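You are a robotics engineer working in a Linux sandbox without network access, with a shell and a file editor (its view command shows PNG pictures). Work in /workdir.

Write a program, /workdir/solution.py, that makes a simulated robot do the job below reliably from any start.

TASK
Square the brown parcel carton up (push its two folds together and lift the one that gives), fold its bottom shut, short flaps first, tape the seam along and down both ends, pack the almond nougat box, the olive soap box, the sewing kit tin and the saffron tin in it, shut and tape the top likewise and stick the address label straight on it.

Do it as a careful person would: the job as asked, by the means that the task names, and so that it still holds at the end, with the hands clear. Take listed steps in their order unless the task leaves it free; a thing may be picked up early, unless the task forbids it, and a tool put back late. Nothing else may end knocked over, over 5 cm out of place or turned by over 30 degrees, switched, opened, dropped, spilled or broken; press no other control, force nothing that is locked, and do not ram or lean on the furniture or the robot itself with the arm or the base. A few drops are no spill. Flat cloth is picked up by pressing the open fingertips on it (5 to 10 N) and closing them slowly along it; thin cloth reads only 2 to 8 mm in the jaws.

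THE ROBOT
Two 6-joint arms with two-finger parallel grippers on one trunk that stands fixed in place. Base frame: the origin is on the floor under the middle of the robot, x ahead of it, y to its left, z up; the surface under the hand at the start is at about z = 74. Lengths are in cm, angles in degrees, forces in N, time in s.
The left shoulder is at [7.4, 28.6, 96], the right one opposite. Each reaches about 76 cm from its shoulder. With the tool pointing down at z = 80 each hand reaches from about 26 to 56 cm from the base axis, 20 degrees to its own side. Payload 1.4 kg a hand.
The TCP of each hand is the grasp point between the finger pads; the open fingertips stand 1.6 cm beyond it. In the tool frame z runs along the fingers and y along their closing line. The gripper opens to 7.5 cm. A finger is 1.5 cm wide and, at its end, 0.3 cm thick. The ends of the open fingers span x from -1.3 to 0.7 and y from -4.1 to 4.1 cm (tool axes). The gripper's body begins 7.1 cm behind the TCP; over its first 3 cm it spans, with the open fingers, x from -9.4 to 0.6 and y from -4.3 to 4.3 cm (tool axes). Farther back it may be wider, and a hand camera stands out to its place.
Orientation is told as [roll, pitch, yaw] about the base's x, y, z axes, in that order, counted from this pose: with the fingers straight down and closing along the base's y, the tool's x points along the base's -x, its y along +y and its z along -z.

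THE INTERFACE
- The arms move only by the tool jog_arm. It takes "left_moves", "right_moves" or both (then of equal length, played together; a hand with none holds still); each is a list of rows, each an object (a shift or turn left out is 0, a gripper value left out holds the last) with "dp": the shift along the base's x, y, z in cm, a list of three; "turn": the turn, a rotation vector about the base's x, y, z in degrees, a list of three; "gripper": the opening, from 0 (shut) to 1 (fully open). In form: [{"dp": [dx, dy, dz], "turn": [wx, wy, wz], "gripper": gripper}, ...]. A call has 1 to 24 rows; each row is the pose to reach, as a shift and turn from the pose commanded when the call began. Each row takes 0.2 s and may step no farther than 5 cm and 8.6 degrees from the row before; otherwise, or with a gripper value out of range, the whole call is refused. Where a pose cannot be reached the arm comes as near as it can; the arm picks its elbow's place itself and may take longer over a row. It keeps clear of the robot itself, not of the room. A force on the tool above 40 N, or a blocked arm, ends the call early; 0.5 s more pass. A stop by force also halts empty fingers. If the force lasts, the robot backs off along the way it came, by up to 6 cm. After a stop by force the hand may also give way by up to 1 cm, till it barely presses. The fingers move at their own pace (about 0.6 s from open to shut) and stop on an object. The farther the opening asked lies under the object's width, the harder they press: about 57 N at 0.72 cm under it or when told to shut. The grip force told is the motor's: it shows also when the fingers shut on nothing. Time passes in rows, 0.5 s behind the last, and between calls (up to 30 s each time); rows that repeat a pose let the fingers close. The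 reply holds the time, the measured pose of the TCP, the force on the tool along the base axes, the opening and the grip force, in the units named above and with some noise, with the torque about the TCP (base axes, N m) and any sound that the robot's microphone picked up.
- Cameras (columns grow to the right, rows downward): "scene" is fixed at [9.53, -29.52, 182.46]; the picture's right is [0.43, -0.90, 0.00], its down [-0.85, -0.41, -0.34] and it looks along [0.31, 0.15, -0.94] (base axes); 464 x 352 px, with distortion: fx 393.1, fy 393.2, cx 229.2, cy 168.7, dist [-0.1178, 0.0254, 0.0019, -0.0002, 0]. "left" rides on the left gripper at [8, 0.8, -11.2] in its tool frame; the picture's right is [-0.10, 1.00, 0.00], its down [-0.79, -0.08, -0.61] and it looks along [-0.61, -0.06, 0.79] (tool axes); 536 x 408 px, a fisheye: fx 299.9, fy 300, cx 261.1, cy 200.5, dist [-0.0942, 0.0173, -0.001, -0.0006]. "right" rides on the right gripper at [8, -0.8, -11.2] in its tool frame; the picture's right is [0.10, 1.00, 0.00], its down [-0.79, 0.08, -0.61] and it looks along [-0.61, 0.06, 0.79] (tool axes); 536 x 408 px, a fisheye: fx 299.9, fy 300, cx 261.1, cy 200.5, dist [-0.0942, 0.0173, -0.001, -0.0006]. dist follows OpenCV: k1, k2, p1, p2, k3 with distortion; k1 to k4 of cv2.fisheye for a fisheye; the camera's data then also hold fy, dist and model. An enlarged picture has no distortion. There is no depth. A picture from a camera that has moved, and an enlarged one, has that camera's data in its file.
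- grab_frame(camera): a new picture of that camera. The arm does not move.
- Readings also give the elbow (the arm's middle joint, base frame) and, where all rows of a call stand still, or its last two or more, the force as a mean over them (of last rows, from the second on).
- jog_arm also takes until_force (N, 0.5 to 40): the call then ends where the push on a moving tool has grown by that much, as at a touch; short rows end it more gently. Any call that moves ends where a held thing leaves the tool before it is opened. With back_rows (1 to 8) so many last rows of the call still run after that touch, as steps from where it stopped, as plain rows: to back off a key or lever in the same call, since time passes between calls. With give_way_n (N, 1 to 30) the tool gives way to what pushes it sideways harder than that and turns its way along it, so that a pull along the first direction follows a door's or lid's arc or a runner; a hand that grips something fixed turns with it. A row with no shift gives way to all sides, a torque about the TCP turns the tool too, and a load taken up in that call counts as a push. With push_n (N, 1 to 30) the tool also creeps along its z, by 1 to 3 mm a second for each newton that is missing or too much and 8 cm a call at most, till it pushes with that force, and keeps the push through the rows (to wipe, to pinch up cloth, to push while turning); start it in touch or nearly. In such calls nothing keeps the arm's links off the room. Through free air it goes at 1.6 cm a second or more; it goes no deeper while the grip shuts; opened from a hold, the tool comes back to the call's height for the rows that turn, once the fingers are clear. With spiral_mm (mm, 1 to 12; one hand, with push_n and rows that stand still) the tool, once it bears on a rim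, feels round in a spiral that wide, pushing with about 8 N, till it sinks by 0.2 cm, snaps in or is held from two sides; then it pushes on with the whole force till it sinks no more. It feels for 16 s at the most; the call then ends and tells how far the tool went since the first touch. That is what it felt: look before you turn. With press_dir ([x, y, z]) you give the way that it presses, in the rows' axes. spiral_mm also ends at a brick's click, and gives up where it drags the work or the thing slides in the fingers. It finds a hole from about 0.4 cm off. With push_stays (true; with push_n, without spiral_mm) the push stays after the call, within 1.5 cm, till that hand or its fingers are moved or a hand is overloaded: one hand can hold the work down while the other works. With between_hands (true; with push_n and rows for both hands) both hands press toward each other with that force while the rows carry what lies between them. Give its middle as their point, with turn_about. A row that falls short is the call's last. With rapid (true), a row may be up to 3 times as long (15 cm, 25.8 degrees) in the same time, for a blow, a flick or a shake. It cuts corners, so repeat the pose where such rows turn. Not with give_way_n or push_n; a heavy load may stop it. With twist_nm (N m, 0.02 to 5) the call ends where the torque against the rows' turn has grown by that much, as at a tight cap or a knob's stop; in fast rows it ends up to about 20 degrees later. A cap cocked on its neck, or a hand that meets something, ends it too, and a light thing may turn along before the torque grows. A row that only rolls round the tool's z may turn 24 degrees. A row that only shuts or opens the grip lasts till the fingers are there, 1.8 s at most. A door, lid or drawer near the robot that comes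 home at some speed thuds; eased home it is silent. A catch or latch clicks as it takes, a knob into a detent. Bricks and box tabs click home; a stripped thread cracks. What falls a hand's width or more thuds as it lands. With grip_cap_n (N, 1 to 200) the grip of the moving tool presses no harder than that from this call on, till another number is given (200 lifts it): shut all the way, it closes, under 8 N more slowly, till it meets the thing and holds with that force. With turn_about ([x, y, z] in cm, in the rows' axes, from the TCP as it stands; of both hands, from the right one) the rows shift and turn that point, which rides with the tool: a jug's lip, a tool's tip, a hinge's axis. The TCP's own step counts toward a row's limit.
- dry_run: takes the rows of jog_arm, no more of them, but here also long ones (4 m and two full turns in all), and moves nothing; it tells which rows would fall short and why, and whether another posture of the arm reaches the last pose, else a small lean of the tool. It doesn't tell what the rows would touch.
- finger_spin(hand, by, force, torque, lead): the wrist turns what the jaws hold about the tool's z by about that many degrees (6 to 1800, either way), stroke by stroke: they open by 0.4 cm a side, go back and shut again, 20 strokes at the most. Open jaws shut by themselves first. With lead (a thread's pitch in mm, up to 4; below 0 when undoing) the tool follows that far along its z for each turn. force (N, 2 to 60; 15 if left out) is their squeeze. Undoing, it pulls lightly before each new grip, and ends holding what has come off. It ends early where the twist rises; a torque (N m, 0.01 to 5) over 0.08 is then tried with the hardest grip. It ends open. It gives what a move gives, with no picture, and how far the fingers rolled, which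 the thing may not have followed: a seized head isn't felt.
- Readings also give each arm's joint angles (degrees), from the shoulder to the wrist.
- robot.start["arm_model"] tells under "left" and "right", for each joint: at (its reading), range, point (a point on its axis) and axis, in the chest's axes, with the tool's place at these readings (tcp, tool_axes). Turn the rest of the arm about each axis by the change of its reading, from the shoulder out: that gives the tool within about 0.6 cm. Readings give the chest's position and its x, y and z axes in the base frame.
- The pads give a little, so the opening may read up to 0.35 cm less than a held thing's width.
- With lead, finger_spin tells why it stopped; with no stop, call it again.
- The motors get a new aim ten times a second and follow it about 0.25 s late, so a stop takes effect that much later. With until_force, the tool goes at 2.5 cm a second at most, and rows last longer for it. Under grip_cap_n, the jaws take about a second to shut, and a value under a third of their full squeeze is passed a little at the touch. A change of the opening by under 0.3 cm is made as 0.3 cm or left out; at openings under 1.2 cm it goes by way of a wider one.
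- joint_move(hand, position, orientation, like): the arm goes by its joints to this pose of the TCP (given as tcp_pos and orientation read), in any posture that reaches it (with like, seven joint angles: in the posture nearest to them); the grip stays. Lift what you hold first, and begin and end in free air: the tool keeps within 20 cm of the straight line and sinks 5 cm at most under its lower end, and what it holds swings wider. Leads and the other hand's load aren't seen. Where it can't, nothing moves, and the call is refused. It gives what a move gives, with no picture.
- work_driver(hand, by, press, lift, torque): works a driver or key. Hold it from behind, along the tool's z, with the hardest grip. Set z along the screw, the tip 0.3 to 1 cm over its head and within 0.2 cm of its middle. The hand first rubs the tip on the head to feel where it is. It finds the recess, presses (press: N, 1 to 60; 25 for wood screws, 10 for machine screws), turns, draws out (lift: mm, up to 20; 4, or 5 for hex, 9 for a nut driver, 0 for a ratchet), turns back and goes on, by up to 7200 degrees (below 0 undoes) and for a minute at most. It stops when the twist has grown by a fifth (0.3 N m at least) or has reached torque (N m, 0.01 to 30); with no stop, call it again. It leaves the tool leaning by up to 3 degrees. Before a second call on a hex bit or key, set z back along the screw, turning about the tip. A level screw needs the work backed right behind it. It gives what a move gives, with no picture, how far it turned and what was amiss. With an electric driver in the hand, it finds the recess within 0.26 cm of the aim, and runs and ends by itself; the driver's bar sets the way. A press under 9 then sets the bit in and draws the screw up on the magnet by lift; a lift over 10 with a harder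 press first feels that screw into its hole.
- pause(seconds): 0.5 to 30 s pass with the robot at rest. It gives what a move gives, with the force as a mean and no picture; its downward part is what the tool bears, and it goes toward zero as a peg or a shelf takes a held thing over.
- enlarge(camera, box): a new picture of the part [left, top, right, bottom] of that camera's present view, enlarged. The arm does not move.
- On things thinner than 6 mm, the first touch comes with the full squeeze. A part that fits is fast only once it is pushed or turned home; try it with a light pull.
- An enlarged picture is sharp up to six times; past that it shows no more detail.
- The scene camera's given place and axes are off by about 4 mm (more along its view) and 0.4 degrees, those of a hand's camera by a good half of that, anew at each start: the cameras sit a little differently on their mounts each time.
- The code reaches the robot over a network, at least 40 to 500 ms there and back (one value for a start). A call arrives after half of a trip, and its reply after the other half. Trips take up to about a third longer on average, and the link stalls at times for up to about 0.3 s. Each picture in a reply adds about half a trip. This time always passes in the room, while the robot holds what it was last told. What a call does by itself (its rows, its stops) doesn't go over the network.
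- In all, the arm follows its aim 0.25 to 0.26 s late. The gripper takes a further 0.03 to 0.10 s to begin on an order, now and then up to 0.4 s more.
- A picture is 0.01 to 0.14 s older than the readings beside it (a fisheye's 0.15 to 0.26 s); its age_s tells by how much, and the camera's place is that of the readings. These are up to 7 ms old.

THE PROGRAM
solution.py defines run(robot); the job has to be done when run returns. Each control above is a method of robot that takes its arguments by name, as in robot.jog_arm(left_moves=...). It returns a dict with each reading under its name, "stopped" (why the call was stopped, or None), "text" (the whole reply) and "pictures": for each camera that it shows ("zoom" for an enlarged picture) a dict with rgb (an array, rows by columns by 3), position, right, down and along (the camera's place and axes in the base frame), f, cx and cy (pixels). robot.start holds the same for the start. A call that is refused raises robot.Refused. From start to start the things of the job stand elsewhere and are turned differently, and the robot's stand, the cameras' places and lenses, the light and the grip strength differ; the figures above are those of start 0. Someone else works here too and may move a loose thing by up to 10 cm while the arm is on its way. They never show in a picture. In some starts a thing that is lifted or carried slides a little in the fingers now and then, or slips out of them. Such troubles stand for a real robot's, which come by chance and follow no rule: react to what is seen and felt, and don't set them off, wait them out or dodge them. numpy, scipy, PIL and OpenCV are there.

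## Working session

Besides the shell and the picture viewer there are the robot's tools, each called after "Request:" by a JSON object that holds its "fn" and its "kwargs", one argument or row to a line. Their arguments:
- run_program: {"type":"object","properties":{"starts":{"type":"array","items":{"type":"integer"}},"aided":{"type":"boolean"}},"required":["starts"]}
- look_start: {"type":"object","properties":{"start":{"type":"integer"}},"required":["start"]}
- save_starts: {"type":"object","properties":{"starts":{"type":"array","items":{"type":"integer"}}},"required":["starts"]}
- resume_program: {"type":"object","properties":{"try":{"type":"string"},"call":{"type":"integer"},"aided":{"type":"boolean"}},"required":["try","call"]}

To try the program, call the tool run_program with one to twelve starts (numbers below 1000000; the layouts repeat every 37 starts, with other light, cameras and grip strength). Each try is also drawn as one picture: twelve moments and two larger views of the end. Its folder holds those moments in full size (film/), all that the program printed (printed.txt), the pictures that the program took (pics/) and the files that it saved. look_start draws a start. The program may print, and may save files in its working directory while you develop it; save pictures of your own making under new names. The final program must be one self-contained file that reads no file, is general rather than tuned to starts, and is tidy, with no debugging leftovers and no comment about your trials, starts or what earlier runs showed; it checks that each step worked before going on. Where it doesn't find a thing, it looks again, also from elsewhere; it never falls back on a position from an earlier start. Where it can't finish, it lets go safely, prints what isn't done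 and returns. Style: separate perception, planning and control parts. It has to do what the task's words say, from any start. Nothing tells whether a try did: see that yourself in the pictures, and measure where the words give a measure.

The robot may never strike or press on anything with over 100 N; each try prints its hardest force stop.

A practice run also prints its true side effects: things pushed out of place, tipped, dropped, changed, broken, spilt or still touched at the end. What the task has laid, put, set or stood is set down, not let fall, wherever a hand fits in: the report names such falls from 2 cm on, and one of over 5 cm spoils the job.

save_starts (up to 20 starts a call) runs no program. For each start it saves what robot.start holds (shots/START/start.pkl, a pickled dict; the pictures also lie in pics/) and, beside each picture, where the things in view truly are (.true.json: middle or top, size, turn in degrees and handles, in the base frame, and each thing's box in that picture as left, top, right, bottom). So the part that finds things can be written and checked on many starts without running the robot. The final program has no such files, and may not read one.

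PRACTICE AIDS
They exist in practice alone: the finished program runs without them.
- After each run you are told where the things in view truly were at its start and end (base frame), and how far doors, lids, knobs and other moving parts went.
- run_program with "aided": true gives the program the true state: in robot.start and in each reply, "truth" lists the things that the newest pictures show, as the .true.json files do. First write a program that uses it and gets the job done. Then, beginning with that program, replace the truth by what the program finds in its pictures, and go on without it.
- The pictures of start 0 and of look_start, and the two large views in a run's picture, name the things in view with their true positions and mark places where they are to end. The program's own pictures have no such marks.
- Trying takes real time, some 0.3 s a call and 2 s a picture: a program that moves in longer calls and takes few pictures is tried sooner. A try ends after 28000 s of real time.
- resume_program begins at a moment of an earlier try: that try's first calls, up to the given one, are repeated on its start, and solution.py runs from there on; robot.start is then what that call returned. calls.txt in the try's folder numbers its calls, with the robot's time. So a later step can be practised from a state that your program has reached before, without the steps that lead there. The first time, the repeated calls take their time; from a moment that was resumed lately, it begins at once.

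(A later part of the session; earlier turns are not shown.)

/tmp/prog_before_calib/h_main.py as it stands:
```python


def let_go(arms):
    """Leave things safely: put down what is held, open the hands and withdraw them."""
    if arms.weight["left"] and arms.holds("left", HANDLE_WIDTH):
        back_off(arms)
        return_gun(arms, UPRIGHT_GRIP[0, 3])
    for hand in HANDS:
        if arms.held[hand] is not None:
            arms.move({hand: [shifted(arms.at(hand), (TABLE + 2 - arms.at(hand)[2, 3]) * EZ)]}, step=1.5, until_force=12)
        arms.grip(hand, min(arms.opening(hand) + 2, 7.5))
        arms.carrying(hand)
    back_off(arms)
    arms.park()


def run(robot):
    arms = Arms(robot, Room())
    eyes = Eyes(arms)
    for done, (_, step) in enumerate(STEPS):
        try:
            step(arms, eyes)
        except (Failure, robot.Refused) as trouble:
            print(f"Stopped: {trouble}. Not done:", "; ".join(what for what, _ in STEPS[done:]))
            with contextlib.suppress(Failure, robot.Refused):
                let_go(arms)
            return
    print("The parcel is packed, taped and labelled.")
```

```bash
cd /workdir; cat prog/d_plan.py; sed -n 1,16p prog/d_strokes.py; sed -n 190,296p prog/d_strokes.py
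```

```text
# ======================================================================================
# Planning: the robot is a set of balls, the room a set of blocks
# ======================================================================================

FINGER_END = np.array([(x, y, 1.6) for x in (-1.3, 0.7) for y in (-0.3, 0.3)])
FINGER = ((1.6, -1.3, 0.2), (0.0, -1.8, 0.6), (-1.5, -2.5, 1.2), (-3.5, -4.5, 1.8), (-5.5, -7.3, 2.4))  # z, x, thickness
HAND_BODY = np.array(
    [(x, y, -8.6, 1.5) for x in (-7.9, -4.4, -0.9) for y in (-2.8, 0, 2.8)]
    + [(x, y, -7.2, 0.1) for x in (-9.3, -7, -4.4, -2, 0.5) for y in (-4.2, 4.2)]
    + [(-9.3, y, -7.2, 0.1) for y in (-2, 0, 2)]
    + [(-4.4, 0, -12.5, 3.7), (-4.4, 0, -16.6, 3.7), (1, 0, -12, 1.7), (4, 0, -12, 1.5), (8, 0, -11.7, 2.0)])
WRIST_BODY = np.array([(7.4, 0, 6.5, 3.0), (0, 0, 0, 3.7)] + [(9.8, y, z, 0.5) for y in (-2.4, 2.4) for z in (6.5, 9)])
UPPER_ARM_BODY = np.array([(0, 0, z, 4.2) for z in (0, 7, 14, 20, 26.4)])
FOREARM_BODY = np.array([(x, 0, 6, 3.7) for x in (3, 7, 11, 15, 20, 24.5)])
ELBOW_GUARD = np.array([(3, 0, 5.3, 7.2), (11, 0, 5, 4.6)])  # the robot keeps its other arm this far off


def finger_balls(opening, tips):
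    return np.array([(x, side * (opening / 2 + thick), z, 0.1) for z, back, thick in FINGER[0 if tips else 2:]
                     for x in (0.6, back / 2, back) for side in (-1, 1)])


class Body:
    """One arm with its hand at some opening, and whatever it holds (balls in the tool frame)."""

    def __init__(self, hand, opening=0.0, held=None, tips=True):
        self.hand = hand
        self.tool = np.vstack([finger_balls(opening, tips), HAND_BODY] + ([] if held is None else [held]))

    def at_joints(self, q):
        _, shoulder, elbow, pitch, _, tcp = arm_frames(self.hand, q)
        return np.vstack([placed(tcp, self.tool), placed(pitch, WRIST_BODY), placed(elbow, FOREARM_BODY),
                          placed(shoulder, UPPER_ARM_BODY), placed(elbow, ELBOW_GUARD)])

    def at(self, T):
        return self.at_joints(joints_for(self.hand, T)[0])

    def room(self, q, obstacles):
        """How much room the arm has in this posture: to the blocks, to the other arm and to its own shoulder."""
        balls = self.at_joints(q)
        solid = balls[:-len(ELBOW_GUARD)]
        return min(obstacles.gap(solid), math.inf if obstacles.balls is None else arms_gap(balls, obstacles.balls),
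                   arms_gap(solid[:len(self.tool)], solid[-len(UPPER_ARM_BODY):]) - 0.5 if q[2] > 110 else math.inf)


def limbs(hand, T, opening):
    """The parts of an arm, each as balls whose hull covers it in a picture."""
    _, shoulder, elbow, pitch, _, _ = arm_frames(hand, joints_for(hand, T)[0])
    fingers = finger_balls(opening, True)
    return ([placed(T, part) for part in (fingers[::2], fingers[1::2], HAND_BODY[:-4], HAND_BODY[-5:-3], HAND_BODY[-3:])]
            + [placed(pitch, WRIST_BODY), placed(elbow, FOREARM_BODY), placed(shoulder, UPPER_ARM_BODY)])


TRUNK = [np.array([(x, y, 84, 0) for x in (-10, 15.5) for y in (-48, 48)]), np.array([(-8, 0, 86, 4), (-8, 0, 150, 4)])]


class Obstacles:
    """Blocks, and the balls of the other arm, to keep clear of."""

    def __init__(self, blocks, balls=None):
        self.middles = np.array([T[:3, 3] for T, _ in blocks])
        self.axes = np.array([T[:3, :3] for T, _ in blocks])
        self.halves = np.array([half for _, half in blocks])
        self.balls = balls

    def gap(self, balls):
        d = np.abs((balls[None, :, :3] - self.middles[:, None]) @ self.axes) - self.halves[:, None]
        return (np.linalg.norm(np.maximum(d, 0), axis=2) + np.minimum(d.max(axis=2), 0) - balls[:, 3]).min()


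def arms_gap(A, B):
    return (cdist(A[:, :3], B[:, :3]) - A[:, 3:] - B[:, 3]).min() - 1.0


def margin(body, stroke, enough=-99.0):
    """The least room (cm) that a stroke of (pose, obstacles) leaves to them and to the arm's limits."""
    solved = [joints_for(body.hand, T) for T, _ in stroke]
    least = min(spare for _, spare in solved) / 4
    for (q, _), (_, obstacles) in zip(solved, stroke):
        if least < enough:
            break
        least = min(least, body.room(q, obstacles))
    return least


def best_of(body, options, stroke, ample=1.5):
    """Of (cost, choice) options the choice whose stroke leaves most room for the least cost, and that room."""
    score, found = -99.0, (None, -99.0)
    for cost, choice in sorted(options, key=lambda option: option[0]):
        if ample - cost <= score:
            break
        room = margin(body, stroke(choice), score + cost)
        if min(room, ample) - cost > score:
            score, found = min(room, ample) - cost, (choice, room)
    return found


def touching(point, R, push):
    """TCP pose with the foremost corner of the shut fingertips, along push, at this point."""
    ahead = FINGER_END @ (R.T @ np.asarray(push, float))
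    weight = np.exp(6 * (ahead - ahead.max()) / np.linalg.norm(push))
    return pose(np.asarray(point, float) - R @ (weight @ FINGER_END / weight.sum()), R)


def tip_at(point, R):
    return pose(np.asarray(point, float) - R @ FINGER_END.mean(axis=0), R)


def pushing(hand, point, R, push, force):
    """Command that has the shut fingertips push along push with this force at this point."""
    return pressing(hand, touching(point, R, push), force * unit(push), point)


def joint_line(qa, qb, every):
    n = max(1, math.ceil(np.abs((qb - qa) * vec(1.6, 1.5, 1.2, 1, 1, 0.8)).max() / every))
    return [qa + (qb - qa) * k / n for k in range(1, n + 1)]


def rest_pose(hand):
    """Folded up, where the arm hides little of the table."""
    return pose((24, 29, 108), down(0, 30)) if hand == "left" else pose((18, -50, 106), down(-55, 30))


def plan_rest(room, hand, eye):
    """Where an arm hides least of the work from a camera at this place."""
    sights = np.array([(x, y, z) for x in range(26, 63, 6) for y in range(-48, 53, 5) for z in (TABLE, TABLE + 15)])
    worth = np.where(np.hypot(sights[:, 0] - 42, sights[:, 1] - 2) < 21, 1.0, 0.15 * (sights[:, 2] == TABLE))
    lines = (sights - eye) / np.linalg.norm(sights - eye, axis=1, keepdims=True)
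    body, obstacles, side = Body(hand, 7.5), Obstacles(room.blocks()), -MIRROR[hand]

    def cost(T):
        (q, spare), balls = joints_for(hand, T), body.at(T)[:-len(ELBOW_GUARD)]
        offsets = balls[:, :3] - eye
        hidden = ((offsets ** 2).sum(axis=1) - (lines @ offsets.T) ** 2 < (balls[:, 3] + 1.5) ** 2).any(axis=1)
        cramped = spare < 10 or body.room(q, obstacles) < 3.5 or side * T[1, 3] < 22
        return worth @ hidden + np.abs(q - usual).sum() / 40 + 1000 * cramped

    usual = joints_for(hand, rest_pose(hand))[0]
    return min([rest_pose(hand)] + [pose(vec(*ARM_FOOT[hand][:2], z) + radius * heading(side * turn), down(side * turn, lean))
                                    for turn in range(-20, 126, 18) for radius in (18, 26, 36, 46)
                                    for z in (98, 106, 120, 134) for lean in (0, 30, 70)], key=cost)


def within_reach(hand, T, spare=0.5):
    """A pose near this one, rather turned than shifted, that keeps the joints this far within their limits."""
    if reach(hand, T) > 0.6 * spare:
        return T
    nears = [T]
    for _ in range(8):
        q = joints_for(hand, pose(T[:3, 3], nears[-1][:3, :3]))[0]
        nears.append(arm_frames(hand, np.clip(q, JOINT_LOW + spare, JOINT_HIGH - spare))[-1])
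    return min(nears[1:], key=lambda near: np.dot(apart(near, T), (1, 0.12)))


def route(body, A, B, obstacles):
    """Joint way points from A to B through free air, and the room by which the way falls short."""
    hand = body.hand
    poses = [A, B]
    for T in (A, B):
        back = T @ pose((0, 0, -7))
        poses += [within_reach(hand, each, 5) for each in (back, shifted(back, 10 * EZ), *(shifted(T, up * EZ) for up in (6, 13, 22)))]
    side = -MIRROR[hand]
    poses += [rest_pose(hand)] + [pose((x, side * y, z), down(side * (y - 30), lean))
                                  for x, y, z, lean in ((36, 28, 100, 10), (38, 26, 112, 55), (42, 8, 112, 55))]
    solved = [joints_for(hand, T) for T in poses]
    nodes = [np.clip(q, JOINT_LOW, JOINT_HIGH) for k, (q, spare) in enumerate(solved) if k < 2 or spare > 1]
    ends = [(T[:3, 3], body.room(q, obstacles)) for T, q in zip((A, B), nodes)]

    def lack(qa, qb):
        worst = 0.0
        for q in joint_line(qa, qb, 4.0):
            tcp = arm_frames(hand, q)[-1][:3, 3]
            wanted = min([3.5] + [gap - 0.4 + 0.12 * np.linalg.norm(tcp - p) for p, gap in ends])
            worst = max(worst, wanted - body.room(q, obstacles))
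        return worst

    lacks = {}
    costs = np.array([[np.abs(qa - qb).max() + 0.3 * np.abs(qa - qb).sum() + 5 for qb in nodes] for qa in nodes])
    while True:
        before = dijkstra(costs, indices=0, return_predecessors=True)[1]
        way = [1]
        while way[0] != 0:
            way.insert(0, before[way[0]])
        edges = list(zip(way, way[1:]))
        unknown = [edge for edge in edges if edge not in lacks]
        if not unknown:
            return [nodes[k] for k in way], max(lacks[edge] for edge in edges)
        for i, j in unknown:
            lacks[i, j] = lacks[j, i] = lack(nodes[i], nodes[j])
            costs[i, j] = costs[j, i] = costs[i, j] + 400 * lacks[i, j] + 1000 * (lacks[i, j] > 1)


def around(room, carton, without=(), balls=None):
    """Obstacles with the carton at another place or folded otherwise."""
    return Obstacles(room.blocks(("carton", *without)) + carton.blocks(without), balls)


def tool_options(yaw=0.0, lean=10.0, side=0.0):
    """Tool orientations as (cost, rotation); the nearer to the one named, the cheaper."""
    return [(abs(dy) / 120 + abs(dl) / 80 + abs(ds) / 80, down(yaw + dy, lean + dl, side + ds))
            for dy in (0, -15, 15, -30, 30, -50, 50, -75, 75) for dl in (0, -15, 15, 30, 45)
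            for ds in (0, -10, 10, -25, 25, -45, 45) if abs(side + ds) <= 65 and lean + dl <= 80]


CAMERA_PLACE = vec(8, 0, -11.2)

# --------------------------------------------------------------------------------------

def crease_force(side, angle, rest=-5.0):
    """The force near a flap's tip that bends it to this angle, if left alone it stands at rest."""
    torque = np.interp(angle, (12, 90), (2.1, 2.45)) * (LONG + SHORT - SIDES[side][1])
    return torque * np.clip((angle - rest) / (17 if rest < 10 else 28), 0, 1) / np.interp(angle, (50, 100), (7.2, 6.3))


def pointing(carton, side, turn, skew, lean):
    """Tool orientation at a flap: turned about the fingers, skewed along the crease and leaning inward."""
    inward = -carton.outward(side)
    return rot(np.cross(inward, EZ), lean) @ rot(inward, skew) @ down(yaw_of(inward) + turn)


def creasing(carton, hand, side, style, angle, force=0.0, low=False):
    """Command to press on a flap at this angle, near its tip or low. The style is an early and a late pointing."""
    early, late = np.reshape(style, (2, 3))
    turn, skew, lean = early + np.interp(angle, (15, 85), (0, 1)) * (late - early)
    lean -= np.interp(angle, (90, 150), (0, max(lean - 12, 0)))
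    frame = carton.flap_frame(side, angle)
    point = apply(frame, (CARD / 2, 0, 4.0 if low else np.interp(angle, (50, 100), (7.2, 6.3))))
    T = touching(point, pointing(carton, side, turn, skew, lean), -frame[:3, 0])
    return pressing(hand, T, -force * frame[:3, 0] + 0.3 * (0 < angle < 80) * frame[:3, 2], point)


def plan_creasing(room, sides, first, last):
    """A style for each hand with which the two fold their flaps from one angle to the other."""
    carton = room.carton
    stations = [(first, False), (max(first, 5), first < 10), (15, False)] + [(a, False) for a in np.linspace(50, last, 4)]
    blocks = [room.blocks(sides.values() if angle > 0 else ()) for angle, _ in stations]

    def cost(hand, style):
        flank = apply(inv(carton.flap_frame(sides[hand], 5)) @ creasing(carton, hand, sides[hand], 2 * style, 5, 0, True),
                      finger_balls(0, False)[:, :3])
        rubs = np.maximum(0.3 - flank[flank[:, 2] < FLAP + 1, 0], 0).max(initial=0)
        return abs(style[0]) / 200 + abs(style[1]) / 90 + (45 - style[2]) / 120 + 2 * rubs

    styles = list(itertools.product(range(-100, 101, 20), (0, -12, 12, -25, 25, -40, 40), (45, 35, 22)))
    options, plans = {hand: [(cost(hand, style), style) for style in styles] for hand in HANDS}, []
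    for order in (HANDS, HANDS[::-1]):
        beyond = -2.5 * SIDES[sides[order[0]]][0]
        parting = placed(carton.T, np.array([(*beyond + along * np.cross(beyond, EZ) + (TOP + up) * EZ, 0)
                                             for along in range(-3, 4) for up in range(6, 21, 2)]))
        chosen, least, balls = {}, 99.0, [parting] * len(stations)
        for hand in order:
            def poses(style, share):
                return [creasing(carton, hand, sides[hand], style, angle, share * crease_force(sides[hand], angle), low)
                        for angle, low in stations]

            def stroke(style, part):
                return list(zip(poses(style, 0.25), obstacles))[part] + list(zip(poses(style, 1), fellows))[part]

            body, obstacles = Body(hand, tips=False), [Obstacles(each) for each in blocks]
            fellows = [Obstacles(room.things["table"], each) for each in balls]
            early = best_of(body, options[hand], lambda style: stroke(2 * style, slice(3)))[0]
            lates = [(abs(turn) / 250 + abs(turn - early[0]) / 300 + abs(skew) / 90 + abs(35 - lean) / 150, early + (turn, skew, lean))
                     for turn in range(early[0] - 60, early[0] + 61, 20) for skew in (0, -12, 12, -25, 25) for lean in (45, 35, 15, 0)]
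            chosen[hand], spare = best_of(body, lates, lambda style: stroke(style, slice(3, None)))
            least, balls = min(least, spare + (hand == order[0])), [body.at(T) for T in poses(chosen[hand], 1)]
        plans.append((least, chosen))
    return max(plans, key=lambda plan: plan[0])[1]


def twisting(carton, hand, side, grip, angle, torque=0.0, off=0.0):
    """Command to pinch a flap and turn it in. The grip is (slant, along, lever, flip)."""
    slant, along, lever, flip = grip
    frame = carton.flap_frame(side, angle)
    out, on, up = frame[:3, :3].T
    T = pose(apply(frame, (0, along, lever)), tool_axes(sind(slant) * on - cosd(slant) * up, flip * out)) @ pose((0, 0, -off))
    return exerting(hand, T, [(torque * out, frame[:3, 3]), (-torque * out, frame[:3, 3] + up), (-torque / 20 * EZ, frame[:3, 3])])


def plan_twisting(room, hand, side, last, balls):
    """The grip on a flap that keeps the hand clear of the room and of the other arm."""
    stations = [(angle, off, around(room, room.carton.folded(**{side: angle}), (), balls))
                for angle, off in ((0, 5), (0, 0), (30, 0), (last, 0), (0.6 * last, 5))]
    width = LONG + SHORT - SIDES[side][1]
    options = [(abs(slant) / 200 + abs(share) / 3 + abs(6.5 - lever) / 3, (slant, share * width, lever, flip))
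               for slant in (*range(-90, -39, 10), *range(-35, 36, 5), *range(40, 91, 10))
               for share in (0, -0.12, 0.12, -0.24, 0.24, -0.35, 0.35) for lever in (7, 6, 5) for flip in (1, -1)
               if FLAP - lever + 1.6 * cosd(slant) > 3]
    return best_of(Body(hand, 3.6), options, lambda grip: [
        (twisting(room.carton, hand, side, grip, angle, off=off), obstacles) for angle, off, obstacles in stations], 1.7)[0]


def holding(carton, style, force=0.0):
    """Command for the left hand to keep the left short flap under the long ones."""
    frame = carton.flap_frame("left", 100)
    return pushing("left", apply(frame, (CARD / 2, 0, style[3])), pointing(carton, "left", *style[:3]), -frame[:3, 0], force)


def plan_holding(room, last):
    """The style of that hold which leaves most room to the long flaps as they are turned in."""
    stages = [around(room, room.carton.folded(near=angle, far=angle), ("left", "right")) for angle in (0, 30, last)]
    options = [(abs(turn) / 200 + abs(skew) / 100 + abs(lean - 35) / 100 + (6 - lever) / 8, (turn, skew, lean, lever))
               for turn in range(-60, 61, 15) for skew in (0, -10, 10) for lean in (10, 20, 35, 45, 55) for lever in (6, 4.5)]
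    return best_of(Body("left", tips=False), options, lambda style: [(holding(room.carton, style), each) for each in stages])[0]


# --------------------------------------------------------------------------------------
# Taping. The tape runs along the carton's -y: up the first wall, over the top, down the last wall
# --------------------------------------------------------------------------------------

UPRIGHT_GRIP = pose((-9.6, -1.3, 0.2), rot(EY, -6))
SWING_HOLD = -10.5  # held here, the handle's end clears the gripper as the gun swings
```

```bash
cd /workdir; sed -n 196,328p prog/g_job.py; cat prog/e_control.py; cat prog/h_main.py
```

```text
class Folding:
    """Bends two opposite flaps in, one with each hand."""

    def __init__(self, arms, sides, last):
        self.arms, self.sides, self.carton = arms, sides, arms.room.carton
        self.rests = {hand: self.carton.upper[side] or -5 for hand, side in sides.items()}
        first = OUTSIDE + max(0, min(self.rests.values()))
        self.styles = plan_creasing(arms.room, sides, first, last)
        arms.travel({hand: self.bending(hand, first) for hand in HANDS}, grip=dict.fromkeys(HANDS, 0))

    def bending(self, hand, angle):
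        side = self.sides[hand]
        return creasing(self.carton, hand, side, self.styles[hand], angle, crease_force(side, angle, self.rests[hand]))

    def backed(self, hand, angle):
        """Commands with which one hand bends its flap and the other takes that push up, low on its own."""
        backer = other(hand)
        push = crease_force(self.sides[hand], angle, self.rests[hand]) * cosd(angle)
        stands = self.rests[backer] + 1.5 * push
        return {hand: self.bending(hand, angle),
                backer: creasing(self.carton, backer, self.sides[backer], self.styles[backer], stands, push / cosd(stands), True)}

    def break_creases(self):
        for hand in HANDS[::-1]:
            angles = [angle for angle in (-18, -5, 4, 12, 20, 30, 40, 50, 60) if angle > self.rests[hand] - 16]
            self.arms.move(together([self.backed(hand, angle) for angle in angles]), step=1.2, turn=4.0)
            self.rests[hand] = 30
            self.arms.move(together([self.backed(hand, angle) for angle in (45, 30, 20)]), step=1.5, turn=4.0, hold=0)

    def bend(self, first, last, hands=HANDS):
        self.arms.move({hand: [self.bending(hand, angle) for angle in range(first, last + 1, 10)] for hand in hands},
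                       step=1.2, turn=4.0)
        self.carton.upper.update({self.sides[hand]: last for hand in hands})

    def let_go(self, rest, hands=HANDS):
        self.rests.update(dict.fromkeys(hands, rest))
        ways = {hand: [self.bending(hand, angle) for angle in range(self.carton.upper[self.sides[hand]] - 10, rest - 26, -10)]
                for hand in hands}
        self.arms.move({hand: way + [shifted(way[-1], 3 * EZ)] for hand, way in ways.items()}, step=2.5)
        self.carton.upper.update({self.sides[hand]: rest for hand in hands})


def fold_long_flaps(arms, eyes):
    for attempt in range(3):
        settle(arms, eyes, 1.5)
        folding = Folding(arms, LONG_FLAPS, 100)
        folding.bend(20, 100)
        arms.wait(8)
        folding.let_go(LONG_REST)
        if eyes.flaps_stay(("near", "far"), LONG_REST):
            return settle(arms, eyes, 1.0)
    raise Failure("the long flaps do not stay folded")


def twist_in(arms, eyes, hand, side, last):
    """Pinch a flap and turn it in till its crease has given. Unlike a push, that neither shifts nor flattens the carton."""
    room, torque = arms.room, 2.25 * (LONG + SHORT - SIDES[side][1])
    for deeper in (0, 1, 1.5):
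        carton = room.carton
        grip = plan_twisting(room, hand, side, last, arms.body(other(hand)).at(arms.at(other(hand))))
        grip = (*grip[:2], grip[2] - deeper, grip[3])
        arms.travel({hand: twisting(carton, hand, side, grip, 0, off=6)}, grip={hand: 4.5})
        arms.move({hand: [twisting(carton, hand, side, grip, 0)]}, step=1.5)
        arms.grip(hand, 0, 200, hold=4)
        pinched = arms.holds(hand, CARD)
        if pinched:
            arms.move({hand: [twisting(carton, hand, side, grip, angle, torque) for angle in np.linspace(10, last, 5)]}, step=1.2, turn=4.0, hold=8)
            pinched, carton.upper[side] = arms.holds(hand, CARD), round(SPRING_BACK * last)
            arms.move({hand: [twisting(carton, hand, side, grip, carton.upper[side])]}, step=1.2, turn=4.0)
        arms.grip(hand, 2.5)
        arms.move({hand: [twisting(carton, hand, side, grip, carton.upper[side], off=6)]})
        if pinched:
            return
        carton.upper[side] = 0
        eyes.carton(hand)
    raise Failure(f"the {side} flap slips from the fingers")


def start_short_flaps(arms, eyes):
    for side in ("right", "left"):
        twist_in(arms, eyes, "left", side, 45)
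        eyes.carton()
    if arms.room.carton.lower:
        settle(arms, eyes, 1.5)
    folding = Folding(arms, SHORT_FLAPS, 140)
    folding.break_creases()
    return folding


def fold_bottom(arms, eyes):
    stand_at(arms, eyes, work_spot(arms.room, 0), 2.5)
    folding = start_short_flaps(arms, eyes)
    for attempt in range(3):
        folding.bend(20, 140)
        arms.wait(8)
        folding.let_go(SHORT_REST)
        if eyes.flaps_stay(("left", "right"), SHORT_REST):
            break
        folding = Folding(arms, SHORT_FLAPS, 140)
    else:
        raise Failure("the short flaps do not stay folded")
    for side in ("far", "near"):
        twist_in(arms, eyes, "right", side, TWISTED)
        eyes.carton()
    fold_long_flaps(arms, eyes)


def fold_top(arms, eyes):
    """The goods keep the left short flap from being folded over, so a finger holds it under the long ones."""
    room = arms.room
    eyes.carton()
    folding = start_short_flaps(arms, eyes)
    folding.bend(20, 110)
    folding.bend(120, 140, ["right"])
    arms.wait(10)
    folding.let_go(SHORT_REST, ["right"])
    style = plan_holding(room, TWISTED)
    for side in ("far", "near"):
        arms.move({"left": [holding(room.carton, style, 7)]}, step=1.2, turn=4.0)
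        eyes.carton("right")
        twist_in(arms, eyes, "right", side, TWISTED)
    free = shifted(holding(room.carton, style), 2 * EZ)
    arms.move({"left": [free, shifted(free, 4 * EZ + 3 * room.carton.outward("left"))]}, step=2)
    room.carton.upper["left"] = 90
    eyes.carton()
    fold_long_flaps(arms, eyes)


# --------------------------------------------------------------------------------------
# Taping
# --------------------------------------------------------------------------------------


# ======================================================================================
# Control
# ======================================================================================

def other(hand):
    return HANDS[hand == "left"]


def together(commands):
    """A list of commands for both hands as a way for each."""
    return {hand: [command[hand] for command in commands] for hand in commands[0]}


class Arms:
    """Moves the two arms and keeps track of what they were last told."""

    def __init__(self, robot, room):
        self.robot, self.room = robot, room
        self.state = dict(robot.start)
        BIAS.update(dict.fromkeys(HANDS, UNBIASED))
        self.aim = {hand: self.at(hand) for hand in HANDS}
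        self.held = dict.fromkeys(HANDS)
        self.weight = dict.fromkeys(HANDS)
        self.rests = {hand: rest_pose(hand) for hand in HANDS}
        self.heard = []

    def reading(self, hand):
        R = Rotation.from_euler("xyz", self.state[hand + "_orientation"], degrees=True).as_matrix()
        return pose(self.state[hand + "_tcp_pos"], R @ TOOL_DOWN)

    def at(self, hand):
        return as_true(hand, self.reading(hand))

    def allow_for(self, biases):
        """From now on, reckon with these biases of the arms."""
        self.aim = {hand: as_true(hand, as_read(hand, self.aim[hand]), biases[hand]) for hand in HANDS}
        BIAS.update(biases)

    def fingertip(self, hand):
        return apply(self.at(hand), FINGER_END.mean(axis=0))

    def span(self):
        return np.linalg.norm(self.fingertip("left") - self.fingertip("right"))

    def opening(self, hand):
        return self.state[hand + "_opening"]

    def force(self, hand):
        return vec(*self.state[hand + "_ft_force"])

    def body(self, hand, opening=None, tips=True):
        return Body(hand, self.opening(hand) if opening is None else opening, self.held[hand], tips)

    def obstacles(self, hand=None, without=()):
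        """The room and, if a hand is named, the other arm as it stands."""
        balls = None if hand is None else self.body(other(hand)).at(self.at(other(hand)))
        return Obstacles(self.room.blocks(without), balls)

    def call(self, name, **arguments):
        reply = getattr(self.robot, name)(**arguments)
        self.state.update(reply)
        self.heard += [sound.strip() for sound in (reply.get("heard") or "").split(",") if sound.strip()]
        return reply

    def look(self, camera):
        return Camera(self.call("grab_frame", camera=camera)["pictures"][camera])

    def enlarge(self, camera, box):
        return Camera(self.call("enlarge", camera=camera, box=[int(b) for b in box])["pictures"]["zoom"])

    def wait(self, seconds):
        while seconds >= 0.5:
            self.call("pause", seconds=min(seconds, 30))
            seconds -= 30

    def bearing(self, hand, T, loads=()):
        """The command that holds the hand at T with what it carries, and with these further loads."""
        carried = [] if self.weight[hand] is None else [(self.weight[hand][0] * EZ, apply(T, self.weight[hand][1]))]
        return exerting(hand, T, carried + list(loads))

    def play(self, rows, grip=None, **options):
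        """Send rows of poses, as many for each hand. Returns None, or why the arms stopped short."""
        for first in range(0, len(next(iter(rows.values()))), 24):
            moves = {}
            for hand, poses in rows.items():
                A, *read = (as_read(hand, T) for T in (self.aim[hand], *poses[first:first + 24]))
                jaws = {"gripper": grip[hand] / 7.5} if grip and hand in grip else {}
                moves[hand + "_moves"] = [dict(dp=(T - A)[:3, 3].tolist(), turn=rotvec((T @ inv(A))[:3, :3]).tolist(), **jaws)
                                          for T in read]
            reply = self.call("jog_arm", **moves, **options)
            stop = reply["stopped"] or next((key for key in reply if "out of reach" in key), None)
            for hand, poses in rows.items():
                self.aim[hand] = self.bearing(hand, self.at(hand)) if stop else poses[first:first + 24][-1]
            if stop:
                return stop
        return None

    def move(self, ways, step=3.0, turn=6.0, hold=1, grip=None, **options):
        """Go through way points, a list for each hand, on straight lines and in step with each other."""
        rows = {hand: [] for hand in ways}
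        last = {hand: self.aim[hand] for hand in ways}
        for k in range(max(len(way) for way in ways.values())):
            goal = {hand: within_reach(hand, way[min(k, len(way) - 1)]) for hand, way in ways.items()}
            count = max(1, *(math.ceil(max(d / step, a / turn) - 1e-6) for d, a in
                             (apart(last[hand], goal[hand]) for hand in ways)))
            for hand in ways:
                rows[hand] += [blend(last[hand], goal[hand], (i + 1) / count) for i in range(count)]
            last = goal
        return self.play({hand: rows[hand] + [last[hand]] * hold for hand in ways}, grip, **options)

    def grip(self, hand, opening, force=200, hold=2):
        self.move({hand: [self.aim[hand]]}, hold=hold, grip={hand: opening}, grip_cap_n=force)

    def holds(self, hand, width):
        """Whether the jaws stand as they would on a thing this wide."""
        return max(width - 0.45, width / 2) < self.opening(hand) < width + 0.45

    def carrying(self, hand, balls=None, weight=None):
        """Note the shape and the weight (N, and where it acts) of what a hand has taken up, or that it is empty."""
        self.held[hand], self.weight[hand] = balls, weight

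    def park(self, *hands):
        goals = {hand: self.rests[hand] for hand in hands or HANDS if apart(self.aim[hand], self.rests[hand])[0] > 2}
        if goals:
            self.travel(goals)

    def travel(self, goals, grip=None, without=()):
        """Bring hands to these poses through free air, round whatever is in the way."""
        for attempt in range(3):
            stop = None
            for ways in self.schedule(goals, grip or {}, without):
                ways = {hand: [self.bearing(hand, arm_frames(hand, q)[-1]) for q in way] for hand, way in ways.items()}
                slow = any(self.weight[hand] for hand in ways)
                stop = stop or self.move(ways, step=3.5 if slow else 4.3, turn=5.0 if slow else 7.5, grip=grip)
            if stop is None or all(np.less(apart(self.bearing(hand, self.at(hand)), T), (3, 9)).all()
                                   or np.less(apart(self.at(hand), T), (3, 9)).all() for hand, T in goals.items()):
                return self.true_up(goals)
        raise Failure("an arm cannot get to where it is needed")

    def true_up(self, goals):
        """In free air: take up what the readings still differ from these poses."""
        gaps = {hand: apart(self.at(hand), T) for hand, T in goals.items()}
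        astray = [hand for hand, (distance, angle) in gaps.items() if distance > 0.7 or angle > 2.5]
        for hand in astray:
            self.aim[hand] = self.bearing(hand, self.at(hand))
        if astray:
            self.move({hand: [self.bearing(hand, goals[hand])] for hand in astray})

    def schedule(self, goals, grip, without):
        """Joint rows for the hands: together if they stay apart, else one after the other."""
        bodies = {hand: self.body(hand, max(self.opening(hand), grip.get(hand, 0))) for hand in HANDS}
        blocks, plans = self.room.blocks(without), []
        for order in itertools.permutations(goals):
            stands, ways, worst = {hand: self.at(hand) for hand in HANDS}, {}, 0.0
            for hand in order:
                obstacles = Obstacles(blocks, bodies[other(hand)].at(stands[other(hand)]))
                nodes, lack = route(bodies[hand], stands[hand], goals[hand], obstacles)
                ways[hand] = [q for qa, qb in zip(nodes, nodes[1:]) for q in joint_line(qa, qb, 6.5) + [qb]][:-1]
                stands[hand], worst = goals[hand], max(worst, lack)
            plans.append((worst, ways))
            if worst < 0.3:
                break
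        ways = min(plans, key=lambda plan: plan[0])[1]
        if len(ways) == 2:
            count = max(len(way) for way in ways.values())
            even = {hand: [way[math.ceil((k + 1) * len(way) / count) - 1] for k in range(count)]
                    for hand, way in ways.items()}
            if all(arms_gap(bodies["left"].at_joints(a), bodies["right"].at_joints(b)) > 2
                   for a, b in zip(even["left"], even["right"])):
                return [even]
        return [{hand: way} for hand, way in ways.items()]


def let_go(arms, eyes):
    """Leave things safely: put down what is held, open the hands and withdraw them."""
    if arms.weight["left"] and arms.holds("left", HANDLE_WIDTH):
        back_off(arms)
        return_gun(arms, eyes, UPRIGHT_GRIP)
    for hand in HANDS:
        if arms.held[hand] is not None:
            arms.move({hand: [shifted(arms.at(hand), (TABLE + 2 - arms.at(hand)[2, 3]) * EZ)]}, step=1.5, until_force=12)
        arms.grip(hand, min(arms.opening(hand) + 2, 7.5))
        arms.carrying(hand)
    back_off(arms)
    arms.park()


def run(robot):
    arms = Arms(robot, Room())
    eyes = Eyes(arms)
    for done, (_, step) in enumerate(STEPS):
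        try:
            step(arms, eyes)
        except (Failure, robot.Refused) as trouble:
            print(f"Stopped: {trouble}. Not done:", "; ".join(what for what, _ in STEPS[done:]))
            with contextlib.suppress(Failure, robot.Refused):
                let_go(arms, eyes)
            return
    print("The parcel is packed, taped and labelled.")
```

```bash
cd /workdir; cat prog/b_things.py; cat /tmp/t10.py; cat tools/ed.py
```

```text
# ======================================================================================
# The things of the job. A block is a (frame, half sizes) pair, a ball (x, y, z, radius)
# ======================================================================================

def block(T, size):
    return T, np.asarray(size, float) / 2


def span(low, high):
    return block(pose((vec(*low) + vec(*high)) / 2), vec(*high) - vec(*low))


def placed(T, balls):
    return np.column_stack([apply(T, balls[:, :3]), balls[:, 3]])


def corner_balls(T, half):
    return placed(T, np.array(list(itertools.product(*zip(-half, half), [0]))))


def level(x, y, z, yaw):
    return pose((x, y, z), rot(EZ, yaw))


LONG, SHORT, WALL, FLAP, CARD, FLAT = 24.35, 17.35, 10.1, 8.5, 0.35, 41.2
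TOP, END = WALL / 2 + CARD, (LONG + CARD) / 2
SIDES = {"left": (EY, LONG), "right": (-EY, LONG), "far": (EX, SHORT), "near": (-EX, SHORT)}


class Carton:
    """The squared carton. Its frame lies amid the walls, y along the long ones, z along the tube.

    place is (x, y, yaw, tilt): at tilt 0 it lies with its +z end to the robot, at 90 it stands.
    upper and lower hold how far the flaps at its +z and -z ends are folded in (90: shut),
    skew by how much the tube falls short of square."""

    def __init__(self, place, upper=0.0, lower=0.0, skew=0.0):
        self.place, self.lower, self.skew = vec(*place), lower, skew
        self.upper = dict(upper) if isinstance(upper, dict) else dict.fromkeys(SIDES, upper)
        x, y, self.yaw, tilt = self.place
        height = (SHORT + CARD) / 2 * cosd(tilt) + (TOP if lower else WALL / 2 + FLAP) * sind(tilt)
        self.T = pose((x, y, TABLE + height), rot(EZ, self.yaw) @ rot(EY, tilt - 90))

    def moved(self, place):
        return Carton(place, self.upper, self.lower, self.skew)

    def folded(self, **angles):
        return Carton(self.place, {**self.upper, **angles}, self.lower, self.skew)

    def shut(self):
        return Carton(self.place, 90, self.lower)

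    def outward(self, side):
        return self.T[:3, :3] @ SIDES[side][0]

    def flap_frame(self, side, angle, end=1):
        """Frame on a flap's crease: z along the flap, x out of its outer face."""
        out, across = SIDES[side]
        x, z = out * cosd(angle) + end * EZ * sind(angle), end * EZ * cosd(angle) - out * sind(angle)
        axes, shear = np.column_stack([x, np.cross(z, x), z]), rot(EZ, -self.skew)
        if side in ("near", "far"):
            return self.T @ pose(shear @ out * across / 2 + end * EZ * TOP, axes)
        return self.T @ pose(out * across / 2 + end * EZ * WALL / 2, shear @ axes)

    def blocks(self, without=()):
        found = []
        for side, (out, across) in SIDES.items():
            width = LONG + SHORT - across
            found.append(block(self.flap_frame(side, 0) @ pose((0, 0, -WALL / 2)), (CARD, width, WALL)))
            flaps = [self.flap_frame(side, self.lower, -1)] + [self.flap_frame(side, self.upper[side])] * (side not in without)
            found += [block(frame @ pose((0, 0, FLAP / 2)), (CARD, width, FLAP)) for frame in flaps]
        return found


# The tape gun's frame has x from the handle to the roller and z along the roller.
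ROLLER, ROLLER_RADIUS, ROLL, HANDLE = vec(14.1, -5.1, 0), 1.25, vec(3.7, 0.9, 0), vec(-9.0, -1.7, 0)
GUN_WEIGHT, GUN_MIDDLE, GUN_HEIGHT, HANDLE_WIDTH = 4.0, vec(2, 0, 0), 5.8, 2.2
GUN_BODY = np.array([(x, -1.7, 0, 1.6) for x in (-11, -8, -5)] + [(-14.2, -1.7, 0, 2.2), (9.5, -4, 0, 2.9)]
                    + [(3.7 + 3.4 * cosd(a), 0.9 + 3.4 * sind(a), z, 2.0) for a in range(0, 360, 45) for z in (-0.9, 0.9)])


def gun_blocks(gun):
    return [block(gun @ pose(middle), size) for middle, size in
            ((HANDLE, (13, 3, 3)), (ROLL, (11, 11, GUN_HEIGHT)), ((12, -3.5, 0), (7, 6, GUN_HEIGHT)))]


# A good's frame lies in its middle, y along its length.
NOUGAT, SOAP, SEWING, SAFFRON = "almond nougat box", "olive soap box", "sewing kit tin", "saffron tin"
GOODS = {NOUGAT: (5.0, 12.5, 2.6), SOAP: (5.4, 8.5, 3.4), SEWING: (5.6, 9.2, 2.4), SAFFRON: (4.6, 6.6, 2.4)}

# The label's frame lies in its middle, x along its length away from the end that overhangs the feeder.
LABEL, FEEDER_HEIGHT = vec(11.4, 7.6), 7.5


def feeder_blocks(label):
    return [block(label @ pose((2.7, 0, -FEEDER_HEIGHT / 2 - 0.1)), (11.8, 12, FEEDER_HEIGHT))]


LEAFLET_LEAN = 32.0


def leaflet_blocks(foot, end):
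    """The leaflets that lean back behind the work, from the left end of their foot on to the right."""
    return [block(pose((foot, end - 50, TABLE), rot(EY, LEAFLET_LEAN)) @ pose((5, 0, 15.5)), (10, 100, 31.5))]


TRUNK_FRONT = 17.0


class Room:
    """What is known to stand around: lists of blocks by name, the poses of loose things, and the carton."""

    def __init__(self):
        self.things = {"table": [span((17, -120, 60), (120, 80, TABLE))],
                       "trunk": [span((-20, -52, 60), (TRUNK_FRONT, 52, 86)), span((-20, -5, 60), (0.7, 5, 170))],
                       "wall": [span((-40, 42, 60), (120, 90, 170))]}
        self.poses, self.carton, self.near_edge, self.gun_home = {}, None, 17.0, None

    def put(self, name, T):
        self.poses[name] = T
        self.things[name] = ([block(T, GOODS[name])] if name in GOODS else gun_blocks(T) if name == "gun" else
                             feeder_blocks(T) if name == "label" else [block(T, (WALL + 2 * FLAP, FLAT, 2))])

    def take(self, name):
        self.things.pop(name, None)
        return self.poses[name]

    def blocks(self, without=()):
        found = [b for name, blocks in self.things.items() if name not in without for b in blocks]
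        if self.carton is not None and "carton" not in without:
            found += self.carton.blocks(without)
        return found
exec(open('/workdir/tools/dv.py').read())
import time
def plan(room,hand,side,last,balls,fat):
    keep=room.things['trunk']; room.things['trunk']=keep+[span((-20,-52,60),(TRUNK_FRONT+fat,52,86+fat))]
    stations = [(angle, off, around(room, room.carton.folded(**{side: angle}), (), balls)) for angle, off in ((0, 5), (0, 0), (30, 0), (last, 0), (0.6 * last, 5))]
    room.things['trunk']=keep
    width = LONG + SHORT - SIDES[side][1]
    options = [(abs(slant) / 200 + abs(share) / 3 + abs(6.5 - lever) / 3, (slant, share * width, lever, flip))
               for slant in (*range(-90, -39, 10), *range(-35, 36, 5), *range(40, 91, 10))
               for share in (0, -0.12, 0.12, -0.24, 0.24, -0.35, 0.35) for lever in (7, 6, 5) for flip in (1, -1)
               if FLAP - lever + 1.6 * cosd(slant) > 3]
    g,m=best_of(Body(hand, 3.6), options, lambda grip: [(twisting(room.carton, hand, side, grip, angle, off=off), obstacles) for angle, off, obstacles in stations], 1.7)
    tr=min(Obstacles(keep[:1]).gap(Body(hand).at(twisting(room.carton,hand,side,g,a,tq))[:-7]) for a,tq in ((0,0),(30,55),(last,55)))
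    return f'({g[0]},{g[1]:.0f},{g[2]},{g[3]}) m{m:.1f} tr{tr:.1f}'
for run in ('147_start31','147_start9','147_start4','145_start59','144_start66','143_start36','142_start8','144_start47'):
    V=[v for v in views('carton',run) if v['phase'].startswith('fold_top') or 'fold_top' in v['phase']]
    V=[v for v in V if v['room']['carton'][1]['far']==30 and v['room']['carton'][1]['near']==0][:1]
    for v in V:
        BIAS.update(v['before']['bias']); room=room_of(v['room']); balls=Body('left').at(v['at']['left'])
        print(run,room.carton.place[:3].round(),[plan(room,'right','near',50,balls,fat) for fat in (0,2)],flush=True)
TR={e['n']:e for e in pickle.load(open(f'/workdir/runs/147_start31/trace.pkl','rb'))}
print([apply(TR[n]['at']['right'],(8,0,-11.7)).round(1) for n in (344,355)])
def sub(f,a,b):
    f='/workdir/prog/'+f+'.py'
    s=open(f).read(); assert s.count(a)==1,(f,a,s.count(a)); open(f,'w').write(s.replace(a,b))
def between(f,a,b,new):
    f='/workdir/prog/'+f+'.py'
    s=open(f).read(); assert s.count(a)==1,(f,a,s.count(a)); i=s.index(a); j=s.index(b,i+1) if b else len(s); open(f,'w').write(s[:i]+new+s[j:])
```

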